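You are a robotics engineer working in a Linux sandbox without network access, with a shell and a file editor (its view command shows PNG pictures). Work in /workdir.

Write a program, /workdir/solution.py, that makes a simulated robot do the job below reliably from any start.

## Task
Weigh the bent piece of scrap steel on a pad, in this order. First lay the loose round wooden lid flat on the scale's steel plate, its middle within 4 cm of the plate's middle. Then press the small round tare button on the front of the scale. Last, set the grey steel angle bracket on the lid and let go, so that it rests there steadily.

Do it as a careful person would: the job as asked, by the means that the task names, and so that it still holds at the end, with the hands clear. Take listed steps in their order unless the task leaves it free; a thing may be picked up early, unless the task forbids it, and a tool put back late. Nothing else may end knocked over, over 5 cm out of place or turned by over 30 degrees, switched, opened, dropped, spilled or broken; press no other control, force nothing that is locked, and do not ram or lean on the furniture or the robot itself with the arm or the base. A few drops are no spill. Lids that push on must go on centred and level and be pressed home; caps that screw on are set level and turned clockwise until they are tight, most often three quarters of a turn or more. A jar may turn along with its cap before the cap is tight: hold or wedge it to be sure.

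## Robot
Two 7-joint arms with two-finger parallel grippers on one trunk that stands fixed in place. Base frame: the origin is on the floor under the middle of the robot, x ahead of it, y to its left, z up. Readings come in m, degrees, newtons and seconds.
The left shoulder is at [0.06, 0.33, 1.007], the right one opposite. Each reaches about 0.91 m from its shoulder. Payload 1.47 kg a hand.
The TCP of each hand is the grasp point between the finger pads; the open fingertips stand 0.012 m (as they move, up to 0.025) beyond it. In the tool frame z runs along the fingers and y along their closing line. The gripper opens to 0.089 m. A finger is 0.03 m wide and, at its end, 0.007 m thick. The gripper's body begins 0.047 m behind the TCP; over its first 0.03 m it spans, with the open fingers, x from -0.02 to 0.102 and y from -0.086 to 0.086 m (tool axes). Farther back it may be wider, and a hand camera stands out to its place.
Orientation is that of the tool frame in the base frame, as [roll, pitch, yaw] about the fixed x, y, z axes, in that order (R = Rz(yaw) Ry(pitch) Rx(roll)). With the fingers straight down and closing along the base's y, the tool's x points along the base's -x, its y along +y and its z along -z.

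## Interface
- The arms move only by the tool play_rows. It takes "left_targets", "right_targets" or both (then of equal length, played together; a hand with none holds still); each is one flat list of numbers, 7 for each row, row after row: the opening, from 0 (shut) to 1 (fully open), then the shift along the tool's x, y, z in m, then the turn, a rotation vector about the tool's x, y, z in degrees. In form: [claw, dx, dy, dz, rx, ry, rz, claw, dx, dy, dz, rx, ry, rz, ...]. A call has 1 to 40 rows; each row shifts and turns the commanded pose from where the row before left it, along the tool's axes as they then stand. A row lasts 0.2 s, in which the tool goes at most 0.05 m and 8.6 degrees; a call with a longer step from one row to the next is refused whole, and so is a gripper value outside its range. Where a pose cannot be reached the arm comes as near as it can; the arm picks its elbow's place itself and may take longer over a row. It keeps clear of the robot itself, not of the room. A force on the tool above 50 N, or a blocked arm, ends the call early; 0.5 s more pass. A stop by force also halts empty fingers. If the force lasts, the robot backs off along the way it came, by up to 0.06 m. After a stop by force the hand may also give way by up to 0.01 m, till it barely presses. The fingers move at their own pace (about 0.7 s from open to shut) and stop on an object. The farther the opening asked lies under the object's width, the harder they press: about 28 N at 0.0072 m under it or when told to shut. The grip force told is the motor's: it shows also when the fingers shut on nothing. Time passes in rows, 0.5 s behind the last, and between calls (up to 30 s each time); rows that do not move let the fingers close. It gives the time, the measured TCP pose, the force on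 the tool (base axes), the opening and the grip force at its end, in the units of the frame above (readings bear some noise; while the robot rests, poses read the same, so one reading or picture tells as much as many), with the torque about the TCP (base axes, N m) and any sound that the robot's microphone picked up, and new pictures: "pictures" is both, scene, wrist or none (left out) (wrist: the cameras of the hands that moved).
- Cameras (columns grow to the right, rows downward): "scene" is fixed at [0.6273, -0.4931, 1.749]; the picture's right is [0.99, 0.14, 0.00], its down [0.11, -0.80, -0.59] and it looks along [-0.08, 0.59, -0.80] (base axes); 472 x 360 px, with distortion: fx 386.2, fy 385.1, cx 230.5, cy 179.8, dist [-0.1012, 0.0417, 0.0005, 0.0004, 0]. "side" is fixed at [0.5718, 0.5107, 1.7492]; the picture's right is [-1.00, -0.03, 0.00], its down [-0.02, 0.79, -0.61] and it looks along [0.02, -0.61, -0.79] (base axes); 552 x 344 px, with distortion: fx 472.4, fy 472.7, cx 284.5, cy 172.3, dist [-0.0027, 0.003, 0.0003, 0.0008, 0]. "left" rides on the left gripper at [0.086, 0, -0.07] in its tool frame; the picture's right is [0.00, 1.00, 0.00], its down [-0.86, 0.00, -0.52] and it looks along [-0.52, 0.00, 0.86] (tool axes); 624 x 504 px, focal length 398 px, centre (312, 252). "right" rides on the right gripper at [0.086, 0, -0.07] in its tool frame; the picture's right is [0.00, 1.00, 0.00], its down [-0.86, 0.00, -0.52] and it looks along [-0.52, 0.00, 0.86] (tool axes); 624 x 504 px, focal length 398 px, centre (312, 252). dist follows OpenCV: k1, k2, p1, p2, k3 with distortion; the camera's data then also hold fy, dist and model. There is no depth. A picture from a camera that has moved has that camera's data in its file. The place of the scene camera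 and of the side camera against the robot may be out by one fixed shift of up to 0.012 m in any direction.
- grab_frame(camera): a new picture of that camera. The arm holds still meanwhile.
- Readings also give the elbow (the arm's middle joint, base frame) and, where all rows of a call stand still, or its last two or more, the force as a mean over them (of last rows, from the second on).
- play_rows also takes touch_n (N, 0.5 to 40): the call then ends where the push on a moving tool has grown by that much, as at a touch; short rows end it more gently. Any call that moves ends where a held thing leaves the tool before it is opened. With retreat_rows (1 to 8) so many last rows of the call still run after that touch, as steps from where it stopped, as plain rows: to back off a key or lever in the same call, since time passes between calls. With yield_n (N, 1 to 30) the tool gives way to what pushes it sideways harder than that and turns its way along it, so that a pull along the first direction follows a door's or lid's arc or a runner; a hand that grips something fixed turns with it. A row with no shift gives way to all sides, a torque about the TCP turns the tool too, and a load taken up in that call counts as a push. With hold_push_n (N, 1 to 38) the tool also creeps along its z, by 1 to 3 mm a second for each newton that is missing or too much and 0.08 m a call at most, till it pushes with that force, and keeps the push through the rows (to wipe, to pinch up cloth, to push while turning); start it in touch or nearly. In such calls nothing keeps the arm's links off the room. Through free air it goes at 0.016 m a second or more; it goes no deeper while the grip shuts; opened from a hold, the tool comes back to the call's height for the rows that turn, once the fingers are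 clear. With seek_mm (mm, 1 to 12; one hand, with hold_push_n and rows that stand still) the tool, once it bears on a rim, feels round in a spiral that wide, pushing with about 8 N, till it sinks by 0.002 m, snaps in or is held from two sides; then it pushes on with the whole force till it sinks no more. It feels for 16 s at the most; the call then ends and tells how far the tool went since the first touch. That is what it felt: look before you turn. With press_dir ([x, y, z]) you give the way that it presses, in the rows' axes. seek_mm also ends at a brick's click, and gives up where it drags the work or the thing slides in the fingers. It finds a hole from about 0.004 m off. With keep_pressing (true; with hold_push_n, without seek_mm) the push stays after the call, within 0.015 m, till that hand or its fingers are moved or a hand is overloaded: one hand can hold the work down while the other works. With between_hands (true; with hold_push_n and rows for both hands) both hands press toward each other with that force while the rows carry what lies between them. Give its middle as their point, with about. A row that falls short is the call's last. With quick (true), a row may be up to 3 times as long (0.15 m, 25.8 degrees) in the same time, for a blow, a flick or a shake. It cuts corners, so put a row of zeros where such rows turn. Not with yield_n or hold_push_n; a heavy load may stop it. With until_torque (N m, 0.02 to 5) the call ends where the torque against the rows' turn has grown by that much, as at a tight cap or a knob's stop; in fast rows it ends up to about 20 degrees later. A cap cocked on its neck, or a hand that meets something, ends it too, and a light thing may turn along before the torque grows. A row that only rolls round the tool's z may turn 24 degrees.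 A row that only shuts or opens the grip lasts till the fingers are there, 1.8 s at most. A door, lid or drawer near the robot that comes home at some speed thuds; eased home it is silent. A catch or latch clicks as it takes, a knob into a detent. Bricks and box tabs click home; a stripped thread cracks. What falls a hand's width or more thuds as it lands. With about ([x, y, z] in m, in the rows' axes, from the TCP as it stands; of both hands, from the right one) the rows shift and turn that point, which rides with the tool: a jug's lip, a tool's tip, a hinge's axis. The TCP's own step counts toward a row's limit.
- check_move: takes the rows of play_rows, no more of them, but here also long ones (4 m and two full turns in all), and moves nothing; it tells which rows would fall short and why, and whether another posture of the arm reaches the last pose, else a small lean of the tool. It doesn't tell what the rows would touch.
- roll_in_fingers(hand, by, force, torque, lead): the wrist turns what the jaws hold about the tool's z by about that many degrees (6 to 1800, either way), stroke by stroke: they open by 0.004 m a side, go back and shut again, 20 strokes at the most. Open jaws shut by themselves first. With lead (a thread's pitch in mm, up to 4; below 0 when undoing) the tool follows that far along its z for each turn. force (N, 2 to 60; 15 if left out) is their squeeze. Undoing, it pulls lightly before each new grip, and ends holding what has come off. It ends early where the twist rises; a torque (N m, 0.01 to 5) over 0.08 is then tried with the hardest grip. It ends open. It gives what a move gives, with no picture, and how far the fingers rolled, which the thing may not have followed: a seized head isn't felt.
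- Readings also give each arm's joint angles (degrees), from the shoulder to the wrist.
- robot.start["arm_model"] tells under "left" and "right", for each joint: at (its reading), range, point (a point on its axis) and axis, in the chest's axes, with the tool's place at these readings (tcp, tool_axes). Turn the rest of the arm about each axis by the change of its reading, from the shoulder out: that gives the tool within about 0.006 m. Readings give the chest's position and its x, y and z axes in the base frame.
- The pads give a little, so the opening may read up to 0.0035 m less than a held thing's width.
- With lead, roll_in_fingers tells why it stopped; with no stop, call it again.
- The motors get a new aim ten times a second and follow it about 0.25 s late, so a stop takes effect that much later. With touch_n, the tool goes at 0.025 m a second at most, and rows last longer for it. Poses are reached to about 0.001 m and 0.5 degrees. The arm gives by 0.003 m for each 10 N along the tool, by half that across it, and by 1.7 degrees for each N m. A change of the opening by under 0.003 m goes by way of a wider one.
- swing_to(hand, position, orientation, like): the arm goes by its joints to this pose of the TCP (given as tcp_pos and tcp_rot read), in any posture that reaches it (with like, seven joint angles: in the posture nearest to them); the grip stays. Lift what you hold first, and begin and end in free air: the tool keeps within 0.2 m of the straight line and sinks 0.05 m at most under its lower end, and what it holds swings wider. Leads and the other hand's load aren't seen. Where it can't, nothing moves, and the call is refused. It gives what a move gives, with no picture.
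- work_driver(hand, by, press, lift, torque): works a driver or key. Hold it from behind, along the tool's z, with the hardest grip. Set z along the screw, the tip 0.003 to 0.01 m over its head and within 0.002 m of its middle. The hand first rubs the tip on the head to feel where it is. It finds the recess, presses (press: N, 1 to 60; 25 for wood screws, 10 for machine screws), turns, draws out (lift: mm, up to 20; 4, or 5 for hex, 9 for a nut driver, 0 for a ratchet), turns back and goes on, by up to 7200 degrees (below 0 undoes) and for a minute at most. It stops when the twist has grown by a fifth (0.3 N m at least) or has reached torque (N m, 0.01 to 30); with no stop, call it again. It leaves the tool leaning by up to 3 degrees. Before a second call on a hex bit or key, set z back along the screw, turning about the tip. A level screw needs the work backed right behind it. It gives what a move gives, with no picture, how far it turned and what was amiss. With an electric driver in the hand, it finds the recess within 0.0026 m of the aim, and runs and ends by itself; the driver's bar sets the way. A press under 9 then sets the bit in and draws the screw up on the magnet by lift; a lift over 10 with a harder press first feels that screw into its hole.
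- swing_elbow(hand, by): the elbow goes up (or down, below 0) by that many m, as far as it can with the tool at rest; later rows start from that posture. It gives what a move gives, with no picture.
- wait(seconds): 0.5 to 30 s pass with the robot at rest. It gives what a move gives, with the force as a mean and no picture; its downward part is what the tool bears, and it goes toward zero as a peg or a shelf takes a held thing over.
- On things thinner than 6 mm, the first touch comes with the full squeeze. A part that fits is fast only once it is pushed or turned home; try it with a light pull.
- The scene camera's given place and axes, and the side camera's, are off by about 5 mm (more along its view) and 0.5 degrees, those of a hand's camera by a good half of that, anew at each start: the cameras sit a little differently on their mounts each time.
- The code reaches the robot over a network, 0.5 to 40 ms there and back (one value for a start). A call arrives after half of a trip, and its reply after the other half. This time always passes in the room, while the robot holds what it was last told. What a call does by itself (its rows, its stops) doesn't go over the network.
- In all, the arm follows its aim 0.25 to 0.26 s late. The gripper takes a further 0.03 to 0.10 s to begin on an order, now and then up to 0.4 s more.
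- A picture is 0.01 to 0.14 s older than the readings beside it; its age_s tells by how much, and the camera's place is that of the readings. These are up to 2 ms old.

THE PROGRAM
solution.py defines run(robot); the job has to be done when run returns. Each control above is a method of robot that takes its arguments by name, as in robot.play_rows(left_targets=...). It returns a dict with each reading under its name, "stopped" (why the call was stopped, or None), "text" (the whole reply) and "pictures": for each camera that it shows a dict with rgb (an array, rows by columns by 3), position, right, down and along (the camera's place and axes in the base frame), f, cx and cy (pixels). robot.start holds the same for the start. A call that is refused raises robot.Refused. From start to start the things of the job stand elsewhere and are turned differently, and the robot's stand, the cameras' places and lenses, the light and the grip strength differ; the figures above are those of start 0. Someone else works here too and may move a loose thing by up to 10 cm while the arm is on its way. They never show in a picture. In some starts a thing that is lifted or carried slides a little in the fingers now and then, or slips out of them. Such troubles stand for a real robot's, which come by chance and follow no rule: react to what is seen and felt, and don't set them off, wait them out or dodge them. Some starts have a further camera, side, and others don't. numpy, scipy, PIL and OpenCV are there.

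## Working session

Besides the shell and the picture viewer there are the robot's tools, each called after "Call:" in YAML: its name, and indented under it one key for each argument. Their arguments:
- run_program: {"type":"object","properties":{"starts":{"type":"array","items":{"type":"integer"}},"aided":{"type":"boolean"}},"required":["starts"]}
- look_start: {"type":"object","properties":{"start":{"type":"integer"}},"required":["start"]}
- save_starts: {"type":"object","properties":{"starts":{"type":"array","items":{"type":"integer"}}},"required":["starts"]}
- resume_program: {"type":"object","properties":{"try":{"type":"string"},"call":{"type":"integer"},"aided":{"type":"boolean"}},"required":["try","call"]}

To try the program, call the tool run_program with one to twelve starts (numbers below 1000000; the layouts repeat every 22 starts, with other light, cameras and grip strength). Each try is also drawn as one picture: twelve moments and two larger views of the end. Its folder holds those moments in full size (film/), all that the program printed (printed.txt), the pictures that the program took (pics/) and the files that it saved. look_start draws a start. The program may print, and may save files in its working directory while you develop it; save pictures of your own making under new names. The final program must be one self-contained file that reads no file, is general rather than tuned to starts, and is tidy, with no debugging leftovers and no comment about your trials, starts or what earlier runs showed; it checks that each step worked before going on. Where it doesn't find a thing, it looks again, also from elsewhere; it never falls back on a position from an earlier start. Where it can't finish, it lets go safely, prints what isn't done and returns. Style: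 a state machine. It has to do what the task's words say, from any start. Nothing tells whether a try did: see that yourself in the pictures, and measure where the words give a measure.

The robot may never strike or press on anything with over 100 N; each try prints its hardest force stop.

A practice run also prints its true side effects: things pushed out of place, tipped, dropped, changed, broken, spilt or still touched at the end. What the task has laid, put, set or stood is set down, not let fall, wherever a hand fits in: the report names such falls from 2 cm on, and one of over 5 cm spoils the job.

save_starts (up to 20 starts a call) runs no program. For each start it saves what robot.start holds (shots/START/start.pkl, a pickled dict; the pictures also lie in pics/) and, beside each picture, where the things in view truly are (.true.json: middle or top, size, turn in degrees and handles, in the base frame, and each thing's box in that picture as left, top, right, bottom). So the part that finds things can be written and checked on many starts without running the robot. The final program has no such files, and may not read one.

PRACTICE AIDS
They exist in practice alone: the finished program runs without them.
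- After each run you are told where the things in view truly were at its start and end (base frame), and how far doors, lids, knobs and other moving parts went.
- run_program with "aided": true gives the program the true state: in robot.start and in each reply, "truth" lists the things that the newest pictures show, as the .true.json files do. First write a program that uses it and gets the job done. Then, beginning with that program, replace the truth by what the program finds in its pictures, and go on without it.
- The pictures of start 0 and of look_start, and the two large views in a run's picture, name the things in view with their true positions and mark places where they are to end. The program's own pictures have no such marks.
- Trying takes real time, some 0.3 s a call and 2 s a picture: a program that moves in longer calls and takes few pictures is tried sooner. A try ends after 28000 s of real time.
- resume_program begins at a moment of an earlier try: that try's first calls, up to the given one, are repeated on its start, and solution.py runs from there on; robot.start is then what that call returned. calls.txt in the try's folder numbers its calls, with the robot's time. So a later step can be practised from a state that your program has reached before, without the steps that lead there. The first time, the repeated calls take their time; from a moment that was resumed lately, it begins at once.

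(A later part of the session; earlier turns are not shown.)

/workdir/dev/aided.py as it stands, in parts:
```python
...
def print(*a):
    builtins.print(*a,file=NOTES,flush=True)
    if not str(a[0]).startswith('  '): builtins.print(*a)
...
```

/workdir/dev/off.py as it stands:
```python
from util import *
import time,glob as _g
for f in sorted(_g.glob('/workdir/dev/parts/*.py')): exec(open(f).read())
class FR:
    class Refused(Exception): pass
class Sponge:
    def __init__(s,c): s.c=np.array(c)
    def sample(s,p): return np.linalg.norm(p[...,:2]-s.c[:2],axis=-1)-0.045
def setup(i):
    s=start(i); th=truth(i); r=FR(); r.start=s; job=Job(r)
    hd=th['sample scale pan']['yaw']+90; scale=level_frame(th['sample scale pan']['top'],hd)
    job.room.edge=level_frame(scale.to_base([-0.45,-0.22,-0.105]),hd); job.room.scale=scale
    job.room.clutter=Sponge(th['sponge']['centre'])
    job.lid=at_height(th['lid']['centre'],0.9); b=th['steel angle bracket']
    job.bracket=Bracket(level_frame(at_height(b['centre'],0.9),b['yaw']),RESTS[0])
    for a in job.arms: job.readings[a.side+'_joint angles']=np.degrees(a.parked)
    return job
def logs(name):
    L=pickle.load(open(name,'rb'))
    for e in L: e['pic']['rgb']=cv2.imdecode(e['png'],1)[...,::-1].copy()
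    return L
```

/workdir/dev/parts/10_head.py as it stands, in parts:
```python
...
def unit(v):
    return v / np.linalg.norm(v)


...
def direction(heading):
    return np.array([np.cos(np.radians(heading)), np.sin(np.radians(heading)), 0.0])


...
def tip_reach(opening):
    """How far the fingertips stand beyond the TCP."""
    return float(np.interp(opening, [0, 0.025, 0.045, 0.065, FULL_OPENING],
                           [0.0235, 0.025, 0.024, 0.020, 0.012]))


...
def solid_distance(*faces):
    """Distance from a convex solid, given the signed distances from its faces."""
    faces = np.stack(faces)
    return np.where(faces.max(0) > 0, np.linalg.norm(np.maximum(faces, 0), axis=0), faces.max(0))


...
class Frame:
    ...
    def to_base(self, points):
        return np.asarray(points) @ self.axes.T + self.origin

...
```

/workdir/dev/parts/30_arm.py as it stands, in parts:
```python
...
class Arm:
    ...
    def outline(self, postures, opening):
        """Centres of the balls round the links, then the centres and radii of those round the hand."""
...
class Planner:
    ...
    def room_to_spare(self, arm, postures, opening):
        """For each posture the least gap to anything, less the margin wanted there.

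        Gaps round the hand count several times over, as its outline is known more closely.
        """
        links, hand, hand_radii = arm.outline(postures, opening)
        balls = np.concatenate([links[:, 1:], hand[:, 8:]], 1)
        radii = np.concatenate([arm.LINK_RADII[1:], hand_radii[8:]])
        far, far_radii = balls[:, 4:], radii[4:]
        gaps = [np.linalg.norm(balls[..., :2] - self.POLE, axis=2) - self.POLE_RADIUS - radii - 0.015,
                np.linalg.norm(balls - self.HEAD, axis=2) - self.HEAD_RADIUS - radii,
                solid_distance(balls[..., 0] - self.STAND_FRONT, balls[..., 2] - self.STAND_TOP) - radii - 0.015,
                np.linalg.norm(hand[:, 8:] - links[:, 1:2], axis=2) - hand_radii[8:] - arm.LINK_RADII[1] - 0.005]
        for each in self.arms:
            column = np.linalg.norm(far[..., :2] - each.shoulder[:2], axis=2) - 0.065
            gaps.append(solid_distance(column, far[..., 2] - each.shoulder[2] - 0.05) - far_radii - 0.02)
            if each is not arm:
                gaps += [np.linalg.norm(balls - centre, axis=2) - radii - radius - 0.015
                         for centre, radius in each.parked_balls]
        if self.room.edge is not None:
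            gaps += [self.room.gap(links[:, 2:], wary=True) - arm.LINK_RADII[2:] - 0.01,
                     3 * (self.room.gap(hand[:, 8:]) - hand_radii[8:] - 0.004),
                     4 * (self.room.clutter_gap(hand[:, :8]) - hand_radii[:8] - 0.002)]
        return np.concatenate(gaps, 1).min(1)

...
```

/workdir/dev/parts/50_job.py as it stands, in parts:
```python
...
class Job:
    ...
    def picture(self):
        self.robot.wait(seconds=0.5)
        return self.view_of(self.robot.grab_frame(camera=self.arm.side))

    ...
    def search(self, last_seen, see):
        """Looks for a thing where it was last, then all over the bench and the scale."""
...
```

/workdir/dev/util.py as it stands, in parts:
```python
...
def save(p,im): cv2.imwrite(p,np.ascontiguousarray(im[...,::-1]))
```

View /workdir/dev/m.png

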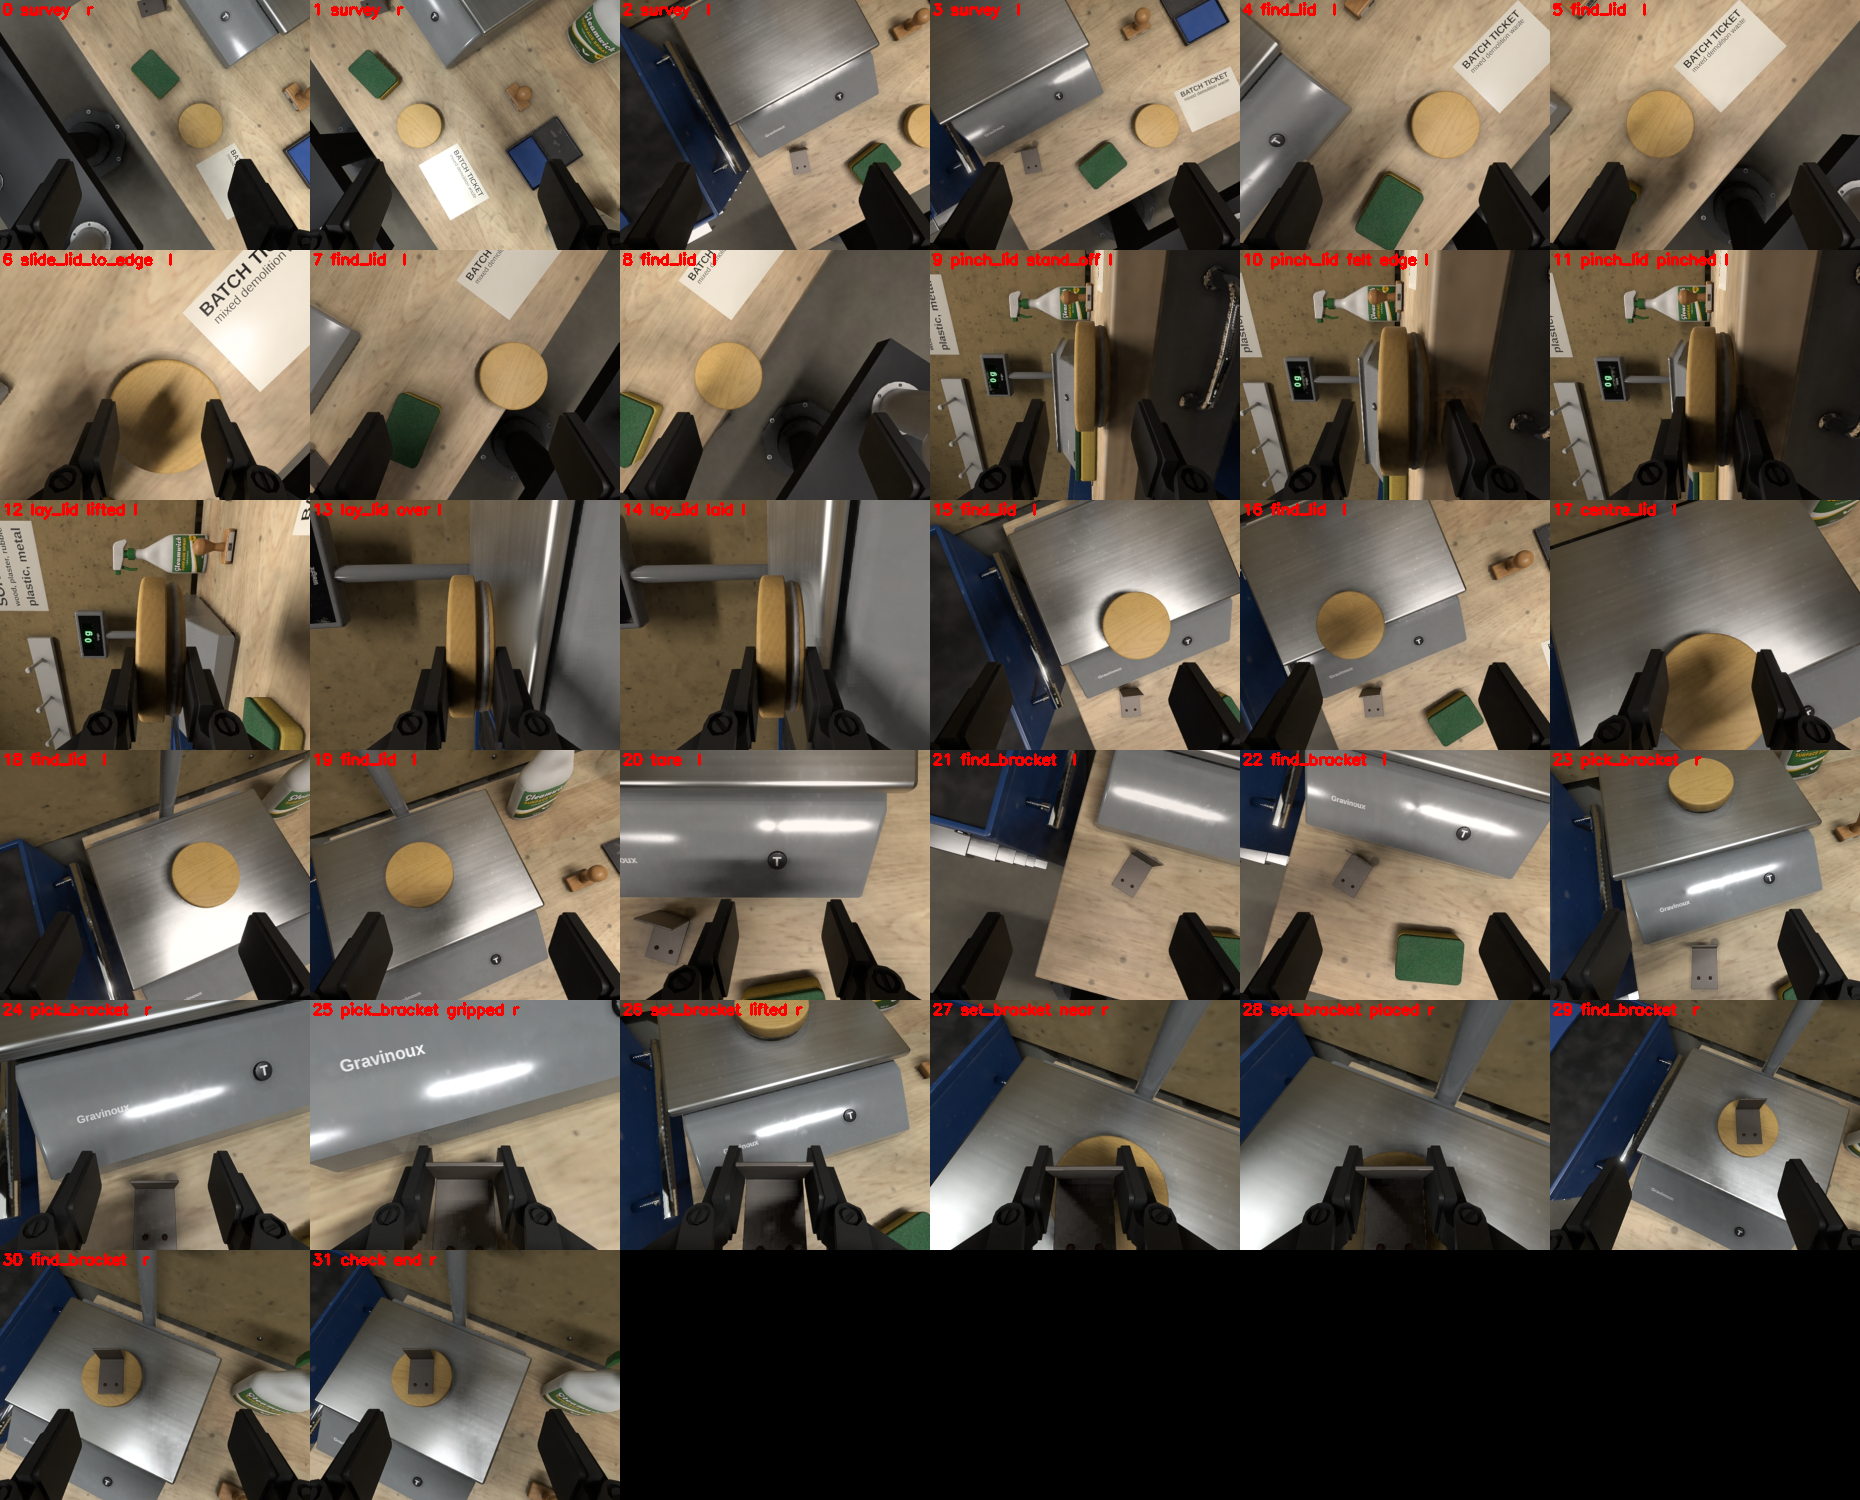

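```bash
cd /workdir/dev; cat > t6.py <<'E'
from off import *
import re
job=setup(11)
def gaps(arm,q):
    o=[a for a in job.arms if a is not arm][0]
    links,hand,hr=arm.outline(np.radians([q]),0.05); B=np.concatenate([links[0],hand[0]]); r=np.concatenate([arm.LINK_RADII,hr])
    col=solid_distance(np.linalg.norm(B[:,:2]-o.shoulder[:2],axis=1)-0.065,B[:,2]-o.shoulder[2]-0.05)-r
    pk=np.array([np.linalg.norm(B-c,axis=1)-r-R for c,R in o.parked_balls])
    return 'col %.3f(%d) parked %.3f%s'%(col.min(),col.argmin(),pk.min(),tuple(int(x) for x in np.unravel_index(pk.argmin(),pk.shape))),min(col.min(),pk.min())
L=job.arms[0]
for q in ([29.2,7.9,65.5,122.2,-104.7,81.2,-144.4],[16.2,18.4,83.0,122.9,-111.5,91.0,-146.9],[27.6,20.2,68.1,116.1,-108.5,95.5,32.0],[31.4,61.2,66.5,120.2,-138.5,123.1,40.5]): print(gaps(L,q)[0])
res=[]
for f in glob.glob('/workdir/runs/016*/spy.txt'):
    for l in open(f):
        m=re.search(r'-> [\d.]+ \[.*?\] [\d.]+ (\[.*?\])',l)
        if m and not l.startswith('wait'):
            a=job.arms[0 if 'left' in l[:40] else 1]; q=eval(m.group(1)); g=gaps(a,q); res.append((g[1],g[0],f[-12:-8],l[:10],a.side,q))
for r in sorted(res)[:14]: print(r[1:])
E
python3 t6.py; sed -n 44,58p ../runs/016_start121/spy.txt | cut -c1-300
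```

```text
col 0.078(26) parked 0.058(1, 34)
col 0.078(26) parked 0.058(1, 34)
col 0.080(38) parked 0.055(1, 38)
col 0.067(38) parked 0.070(0, 38)
('col 0.095(39) parked 0.046(3, 36)', 't121', 'swing_to {', 'left', [27.0, -4.1, 49.4, 109.9, -56.9, 41.0, -74.6])
('col 0.067(38) parked 0.048(0, 10)', 't131', 'play_rows ', 'left', [59.8, 36.3, 32.5, 117.1, -111.0, 98.4, 55.3])
('col 0.068(38) parked 0.049(0, 10)', 't124', 'play_rows ', 'left', [59.2, 36.5, 33.0, 117.4, -111.3, 99.0, 55.3])
('col 0.070(10) parked 0.050(0, 10)', 't129', 'play_rows ', 'left', [55.5, 38.4, 39.4, 118.0, -103.9, 108.9, -123.4])
('col 0.070(10) parked 0.050(0, 10)', 't125', 'play_rows ', 'left', [56.8, 39.0, 40.4, 117.8, -102.7, 110.7, -123.1])
('col 0.070(10) parked 0.050(0, 10)', 't125', 'play_rows ', 'left', [55.4, 38.1, 39.5, 118.1, -103.9, 108.8, -123.6])
('col 0.070(10) parked 0.050(0, 10)', 't129', 'play_rows ', 'left', [55.7, 38.4, 39.5, 118.1, -103.6, 109.1, -123.3])
('col 0.070(10) parked 0.050(0, 10)', 't129', 'play_rows ', 'left', [55.7, 38.4, 39.5, 118.1, -103.6, 109.2, -123.2])
('col 0.070(10) parked 0.050(0, 10)', 't125', 'play_rows ', 'left', [55.6, 38.2, 39.6, 118.2, -103.6, 108.9, -123.5])
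('col 0.070(10) parked 0.050(0, 10)', 't125', 'play_rows ', 'left', [55.6, 38.2, 39.6, 118.2, -103.7, 109.0, -123.5])
('col 0.070(10) parked 0.050(0, 10)', 't129', 'play_rows ', 'left', [56.8, 38.9, 40.6, 118.0, -102.4, 110.9, -122.9])
('col 0.070(38) parked 0.052(0, 10)', 't131', 'play_rows ', 'left', [57.4, 35.9, 30.8, 116.9, -113.4, 95.3, 55.1])
('col 0.068(36) parked 0.053(0, 10)', 't129', 'play_rows ', 'left', [60.2, 39.4, 40.8, 117.1, -99.7, 113.0, -122.3])
('col 0.070(38) parked 0.053(0, 10)', 't124', 'play_rows ', 'left', [55.8, 36.6, 32.7, 117.0, -114.3, 96.7, 54.8])
grab_frame {'camera': 'left'} -> None None None None ['taken']
swing_to {'hand': 'left', 'position': [0.279, -0.231, 1.155], 'orientation': [-144.462, 49.088, -169.681], 'like': [24.676, -4.444, 51.46, 110.009, -56.618, 40.588, -74.681]} -> 63.3 [0.2786, -0.2316, 1.1551] 0.0888 [27.0, -4.1, 49.4, 109.9, -56.9, 41.0, -74.6] []
swing_to {'hand': 'left', 'position': [0.282, -0.204, 1.095], 'orientation': [121.756, 45.609, 95.39], 'like': [27.581, 2.382, 58.216, 116.013, -81.136, 61.715, -109.527]} -> 64.8 [0.2824, -0.2045, 1.095] 0.0888 [31.2, 2.0, 54.2, 116.1, -80.8, 61.0, -109.6] []
swing_to {'hand': 'left', 'position': [0.258, -0.207, 1.114], 'orientation': [90.0, -0.0, 70.0], 'like': [28.163, 8.864, 67.032, 122.125, -105.372, 82.429, -144.454]} -> 66.2 [0.2585, -0.2064, 1.1142] 0.0888 [29.2, 7.9, 65.5, 122.2, -104.7, 81.2, -144.4] []
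check_move {'left_targets': 10} -> None None None None ['left hand would fall short: row 1, 2, 3, 4, 5 (row 1: the arm would meet the other arm; short by 0.189 m and 0.0 degrees; another posture of the arm reaches the last pose)']
swing_to {'hand': 'left', 'position': [0.258, -0.207, 1.114], 'orientation': [90.0, -0.0, 70.0], 'like': [15.195, 22.904, 85.927, 123.032, -114.076, 94.952, -148.182]} -> 67.2 [0.2582, -0.2067, 1.1145] 0.0888 [16.2, 18.4, 83.0, 122.9, -111.5, 91.0, -146.9] []
check_move {'left_targets': 10} -> None None None None ['left hand would fall short: row 1, 2, 3, 4, 5 (row 1: the arm would meet the other arm; short by 0.189 m and 0.0 degrees; another posture of the arm reaches the last pose)']
swing_to {'hand': 'left', 'position': [0.252, -0.214, 1.082], 'orientation': [89.737, -4.664, 69.45], 'like': [47.185, 11.14, 48.531, 122.357, -106.414, 83.561, -145.046]} REFUSED it found no way there; nothing moved
swing_to {'hand': 'left', 'position': [0.531, 0.173, 1.16], 'orientation': [119.012, 54.705, 171.615], 'like': [-4.198, 7.72, 55.337, 104.007, -74.332, 103.139, -97.933]} -> 69.8 [0.5309, 0.1715, 1.1599] 0.0888 [-3.5, 7.4, 54.5, 104.1, -74.0, 102.6, -97.9] []
swing_to {'hand': 'left', 'position': [0.426, 0.46, 1.22], 'orientation': [-162.066, 37.293, -34.668], 'like': [-24.595, -2.959, 27.675, 85.113, -37.163, 115.279, -48.966]} -> 72.2 [0.4263, 0.4593, 1.2198] 0.0888 [-25.6, -3.2, 28.6, 85.4, -37.0, 115.1, -48.9] []
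swing_to {'hand': 'left', 'position': [0.26, 0.53, 1.327], 'orientation': [180.0, 0.0, 45.0], 'like': [-44.993, -13.639, 0.012, 66.22, 0.005, 127.418, 0.001]} -> 73.9 [0.26, 0.5302, 1.3262] 0.0888 [-47.0, -13.6, 1.2, 66.3, 0.6, 127.5, -0.4] []
swing_to {'hand': 'right', 'position': [0.303, -0.343, 1.178], 'orientation': [138.244, 12.112, -8.435], 'like': [17.54, -23.347, 8.313, 110.587, -30.138, 122.151, 18.577]} -> 75.8 [0.3031, -0.3428, 1.1778] 0.0887 [16.5, -23.6, 9.1, 110.8, -29.9, 121.8, 18.2] []
swing_to {'hand': 'right', 'position': [0.258, -0.204, 1.114], 'orientation': [90.0, 0.0, 55.0], 'like': [79.28, -32.793, 17.026, 154.674, -59.975, 117.202, 37.253]} -> 77.7 [0.2578, -0.2035, 1.1146] 0.0887 [76.4, -33.4, 19.5, 154.8, -59.6, 115.8, 36.7] []
check_move {'right_targets': 10} -> None None None None ['every row is in reach']
play_rows {'right_targets': 9} -> 80.1 [0.2604, -0.2023, 0.9126] 0.0498 [69.3, 6.9, 23.1, 157.0, -54.4, 102.2, 78.4] []
```

```bash
cd /workdir/dev; sed -i 's/gaps += \[np.linalg.norm(balls - centre, axis=2) - radii - radius - 0.015/gaps += [np.linalg.norm(balls - centre, axis=2) - radii - radius - 0.035/' parts/30_arm.py
cat > parts/40_view.py <<'E'


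# ------------------------------------------------------------------------------------ pictures

BRIGHT, YELLOW, RED = range(3)


class View:
    """A hand camera's picture as brightness, yellowness and redness; NaN where the fingers hide it."""

    CONTRAST = np.array([1.0, 2.0, 3.0], np.float32)

    def __init__(self, picture, hand, opening):
        self.position = np.array(picture["position"])
        self.axes = np.array([picture[name] for name in ("right", "down", "along")]).T
        self.focal, self.centre = picture["f"], np.array([picture["cx"], picture["cy"]]) - 0.5
        rgb = np.asarray(picture["rgb"], np.float32)
        self.glare = float((rgb.min(2) > 250).mean())
        red, green, blue = np.moveaxis(np.log(cv2.GaussianBlur(rgb, (0, 0), 1.0) + 8), 2, 0)
        self.colour = np.dstack([green, (red + green) / 2 - blue, red - green])
        half, tip = opening / 2, tip_reach(opening)
        finger = [(0, tip), (0.009, tip), (0.022, tip - 0.03), (0.04, -0.04), (0, tip - 0.05)]
        for side in (-1, 1):
            corners = [(x, side * (half + out), z) for x in (-0.015, 0.015) for out, z in finger]
            self.colour[self.cover(hand.to_base(corners), 14)] = np.nan

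    def project(self, points):
        local = (points - self.position) @ self.axes
        return self.focal * local[..., :2] / np.maximum(local[..., 2:], 1e-3) + self.centre

    def cover(self, points, margin):
        """Mask of the pixels that the convex body round these points covers, with a margin (px)."""
        hull = cv2.convexHull(self.project(points).clip(-4000, 4000).astype(np.int32))
        mask = cv2.fillConvexPoly(np.zeros(self.colour.shape[:2], np.uint8), hull, 1)
        return cv2.polylines(mask, [hull], True, 1, 2 * margin + 1) > 0

    def at_pixels(self, pixels, image=None):
        image = self.colour if image is None else image
        sheet = pixels.reshape(-1, pixels.shape[-2], 2).clip(-100, 4000).astype(np.float32)
        values = cv2.remap(image, sheet, None, cv2.INTER_LINEAR, borderValue=(np.nan,) * 4)
        return values.reshape(pixels.shape[:-1] + image.shape[2:])

    def at(self, points, image=None):
        return self.at_pixels(self.project(points), image)

    def across(self, points, tangents):
        """Pixels of points on a line, and the picture's directions to the right of that line."""
        pixels = self.project(points)
        along = self.project(points + 1e-4 * tangents) - pixels
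        along /= np.linalg.norm(along, axis=-1, keepdims=True) + 1e-12
        return pixels, np.stack([-along[..., 1], along[..., 0]], -1)

    def edges(self, pixels, normals, reach, falling):
        """Offset (px) and strength of the best edge along each normal; NaN where it is hidden.

        With falling, only a fall of that channel counts as an edge, else any change of colour.
        """
        offsets = np.arange(-np.ceil(reach) - 1.5, np.ceil(reach) + 1.6, 0.5)
        sideways = normals[:, ::-1] * [1, -1]
        profile = np.mean([self.at_pixels((pixels + step * sideways)[:, None] + offsets[:, None] * normals[:, None])
                           for step in (-1.5, 0, 1.5)], 0)
        change = (profile[:, 6:] - profile[:, :-6]) * self.CONTRAST
        strength = np.linalg.norm(change, axis=2) if falling is None else -change[..., falling]
        offsets = offsets[3:-3]
        best = np.nan_to_num(strength * np.exp(-0.5 * (offsets / reach) ** 2), nan=-1).argmax(1)
        hidden = np.isnan(strength).any(1)
        return np.where(hidden, np.nan, offsets[best]), strength[np.arange(len(best)), best]


@dataclass
class Fit:
    """An outline's parameters, how many of its points were in view, and the share of those on an edge."""
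    values: np.ndarray
    seen: int
    support: float


def fit_outline(views, outline, values, reaches, falling=None, faintest=0.1):
    """Moves outline(values, camera) -> (points, tangents) onto the pictures' edges, within reaches (m)."""
    values = np.array(values, float)
    for reach in reaches:
        misses, slopes, strengths = [], [], []
        for view in views:
            points, tangents = outline(values, view.position)
            pixels, normals = view.across(points, tangents)
            per_metre = view.focal / np.linalg.norm(points.mean(0) - view.position)
            offsets, strength = view.edges(pixels, normals, max(reach * per_metre, 2.5), falling)
            moved = [view.project(outline(values + step, view.position)[0]) for step in 1e-5 * np.eye(len(values))]
            slope = np.sum((np.array(moved) - pixels) * normals, 2).T / 1e-5
            seen = ~np.isnan(offsets)
            misses.append(offsets[seen] / per_metre)
            slopes.append(slope[seen] / per_metre)
            strengths.append(strength[seen])
        miss, slope, strength = map(np.concatenate, (misses, slopes, strengths))
        if len(miss) < 8:
            return Fit(values, len(miss), 0.0)
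        step = np.zeros(len(values))
        for _ in range(6):
            weight = np.clip(strength / faintest - 0.5, 0, 1) / (1 + ((miss - slope @ step) / (reach / 3)) ** 2)
            normal = (slope.T * weight) @ slope
            step = np.linalg.solve(normal + 0.01 * np.diag((slope ** 2).sum(0) + 1e-9), (slope.T * weight) @ miss)
        values += step
    on_edge = (strength > faintest) & (np.abs(miss - slope @ step) < 0.6 * reach)
    return Fit(values, len(miss), float(on_edge.mean()))


def along_lines(lines, spacing):
    """Points along straight lines, each given by its two ends, and their directions."""
    points, tangents = [], []
    for start, end in np.asarray(lines, float):
        count = max(int(round(np.linalg.norm(end - start) / spacing)), 1)
        points.append(start + np.outer((np.arange(count) + 0.5) / count, end - start))
        tangents.append(np.tile(unit(end - start), (count, 1)))
    return np.concatenate(points), np.concatenate(tangents)


def level_grid(middle, reach, cell):
    steps = cell * np.arange(-round(reach / cell), round(reach / cell) + 1)
    return middle + np.stack(np.meshgrid(steps, steps, [0.0], indexing="ij"), -1)[:, :, 0]


def ring_steps(maps, inner, outer, count=24):
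    """For each cell of the maps and each direction: the value at the inner radius less that at the outer."""
    pad = int(outer) + 1
    padded = np.pad(maps, [(0, 0), (pad, pad), (pad, pad)], constant_values=np.nan)
    rows, columns = maps.shape[1:]

    def ring(radius, heading):
        row, column = pad + np.round(radius * direction(heading)[:2]).astype(int)
        return padded[:, row:row + rows, column:column + columns]
    return np.concatenate([ring(inner, heading) - ring(outer, heading) for heading in np.arange(count) * 360 / count])


def mean_seen(values, least, axis=0):
    """Mean of the values that are not NaN, diluted where there are fewer than the least number."""
    return np.nansum(values, axis) / np.maximum((~np.isnan(values)).sum(axis), least)


def peaks(score, count, apart):
    """Indices of the highest local maxima."""
    places = np.argwhere((score == ndimage.maximum_filter(score, apart)) & (score > 0))
    return [tuple(place) for place in places[np.argsort(-score[tuple(places.T)])[:count]]]
E
cat > t7.py <<'E'
from off import *
def V(e): return View(e['pic'],Frame(*e['pose']),e['opening'])
if __name__=='__main__':
    ims=[]
    for f,ks in (('data/016_start124.pkl',(0,6,11,25)),('data/016_start123.pkl',(4,17,24,26))):
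        L=logs(f)
        for k in ks:
            v=V(L[k]); im=L[k]['pic']['rgb'].copy(); m=np.isnan(v.colour[...,0]); im[m^ndimage.binary_erosion(m,iterations=2)]=(255,0,0); ims.append(cv2.resize(im,None,fx=0.7,fy=0.7))
    save('m.png',np.vstack([np.hstack(ims[:4]),np.hstack(ims[4:])]))
    for f in sorted(glob.glob('data/*.pkl')):
        g=[((e['pic']['rgb'].min(2)>250).mean(),(e['pic']['rgb'].max(2)>253).mean(),e['pic']['age_s']) for e in logs(f)]
        print(f[5:-4],np.max(g,0).round(2),end='; ')
E
python3 t7.py
```

```text
011_start2 [0.1  0.1  0.13]; 012_start110 [0.06 0.29 0.06]; 012_start111 [0.06 0.19 0.05]; 012_start112 [0.06 0.1  0.06]; 012_start113 [0.17 0.18 0.05]; 012_start114 [0.07 0.39 0.06]; 012_start115 [0.   0.   0.12]; 012_start116 [0.02 0.03 0.06]; 012_start117 [0.05 0.16 0.05]; 012_start118 [0.02 0.02 0.06]; 012_start119 [0.06 0.15 0.05]; 012_start120 [0.03 0.06 0.12]; 016_start121 [0.02 0.04 0.05]; 016_start122 [0.11 0.15 0.06]; 016_start123 [0.04 0.04 0.06]; 016_start124 [0.03 0.04 0.05]; 016_start125 [0.02 0.09 0.05]; 016_start126 [0.08 0.23 0.05]; 016_start127 [0.05 0.08 0.05]; 016_start128 [0.06 0.09 0.05]; 016_start129 [0.03 0.04 0.05]; 016_start130 [0.03 0.03 0.05]; 016_start131 [0.03 0.04 0.05]; 016_start141 [0.04 0.06 0.05]; 
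```

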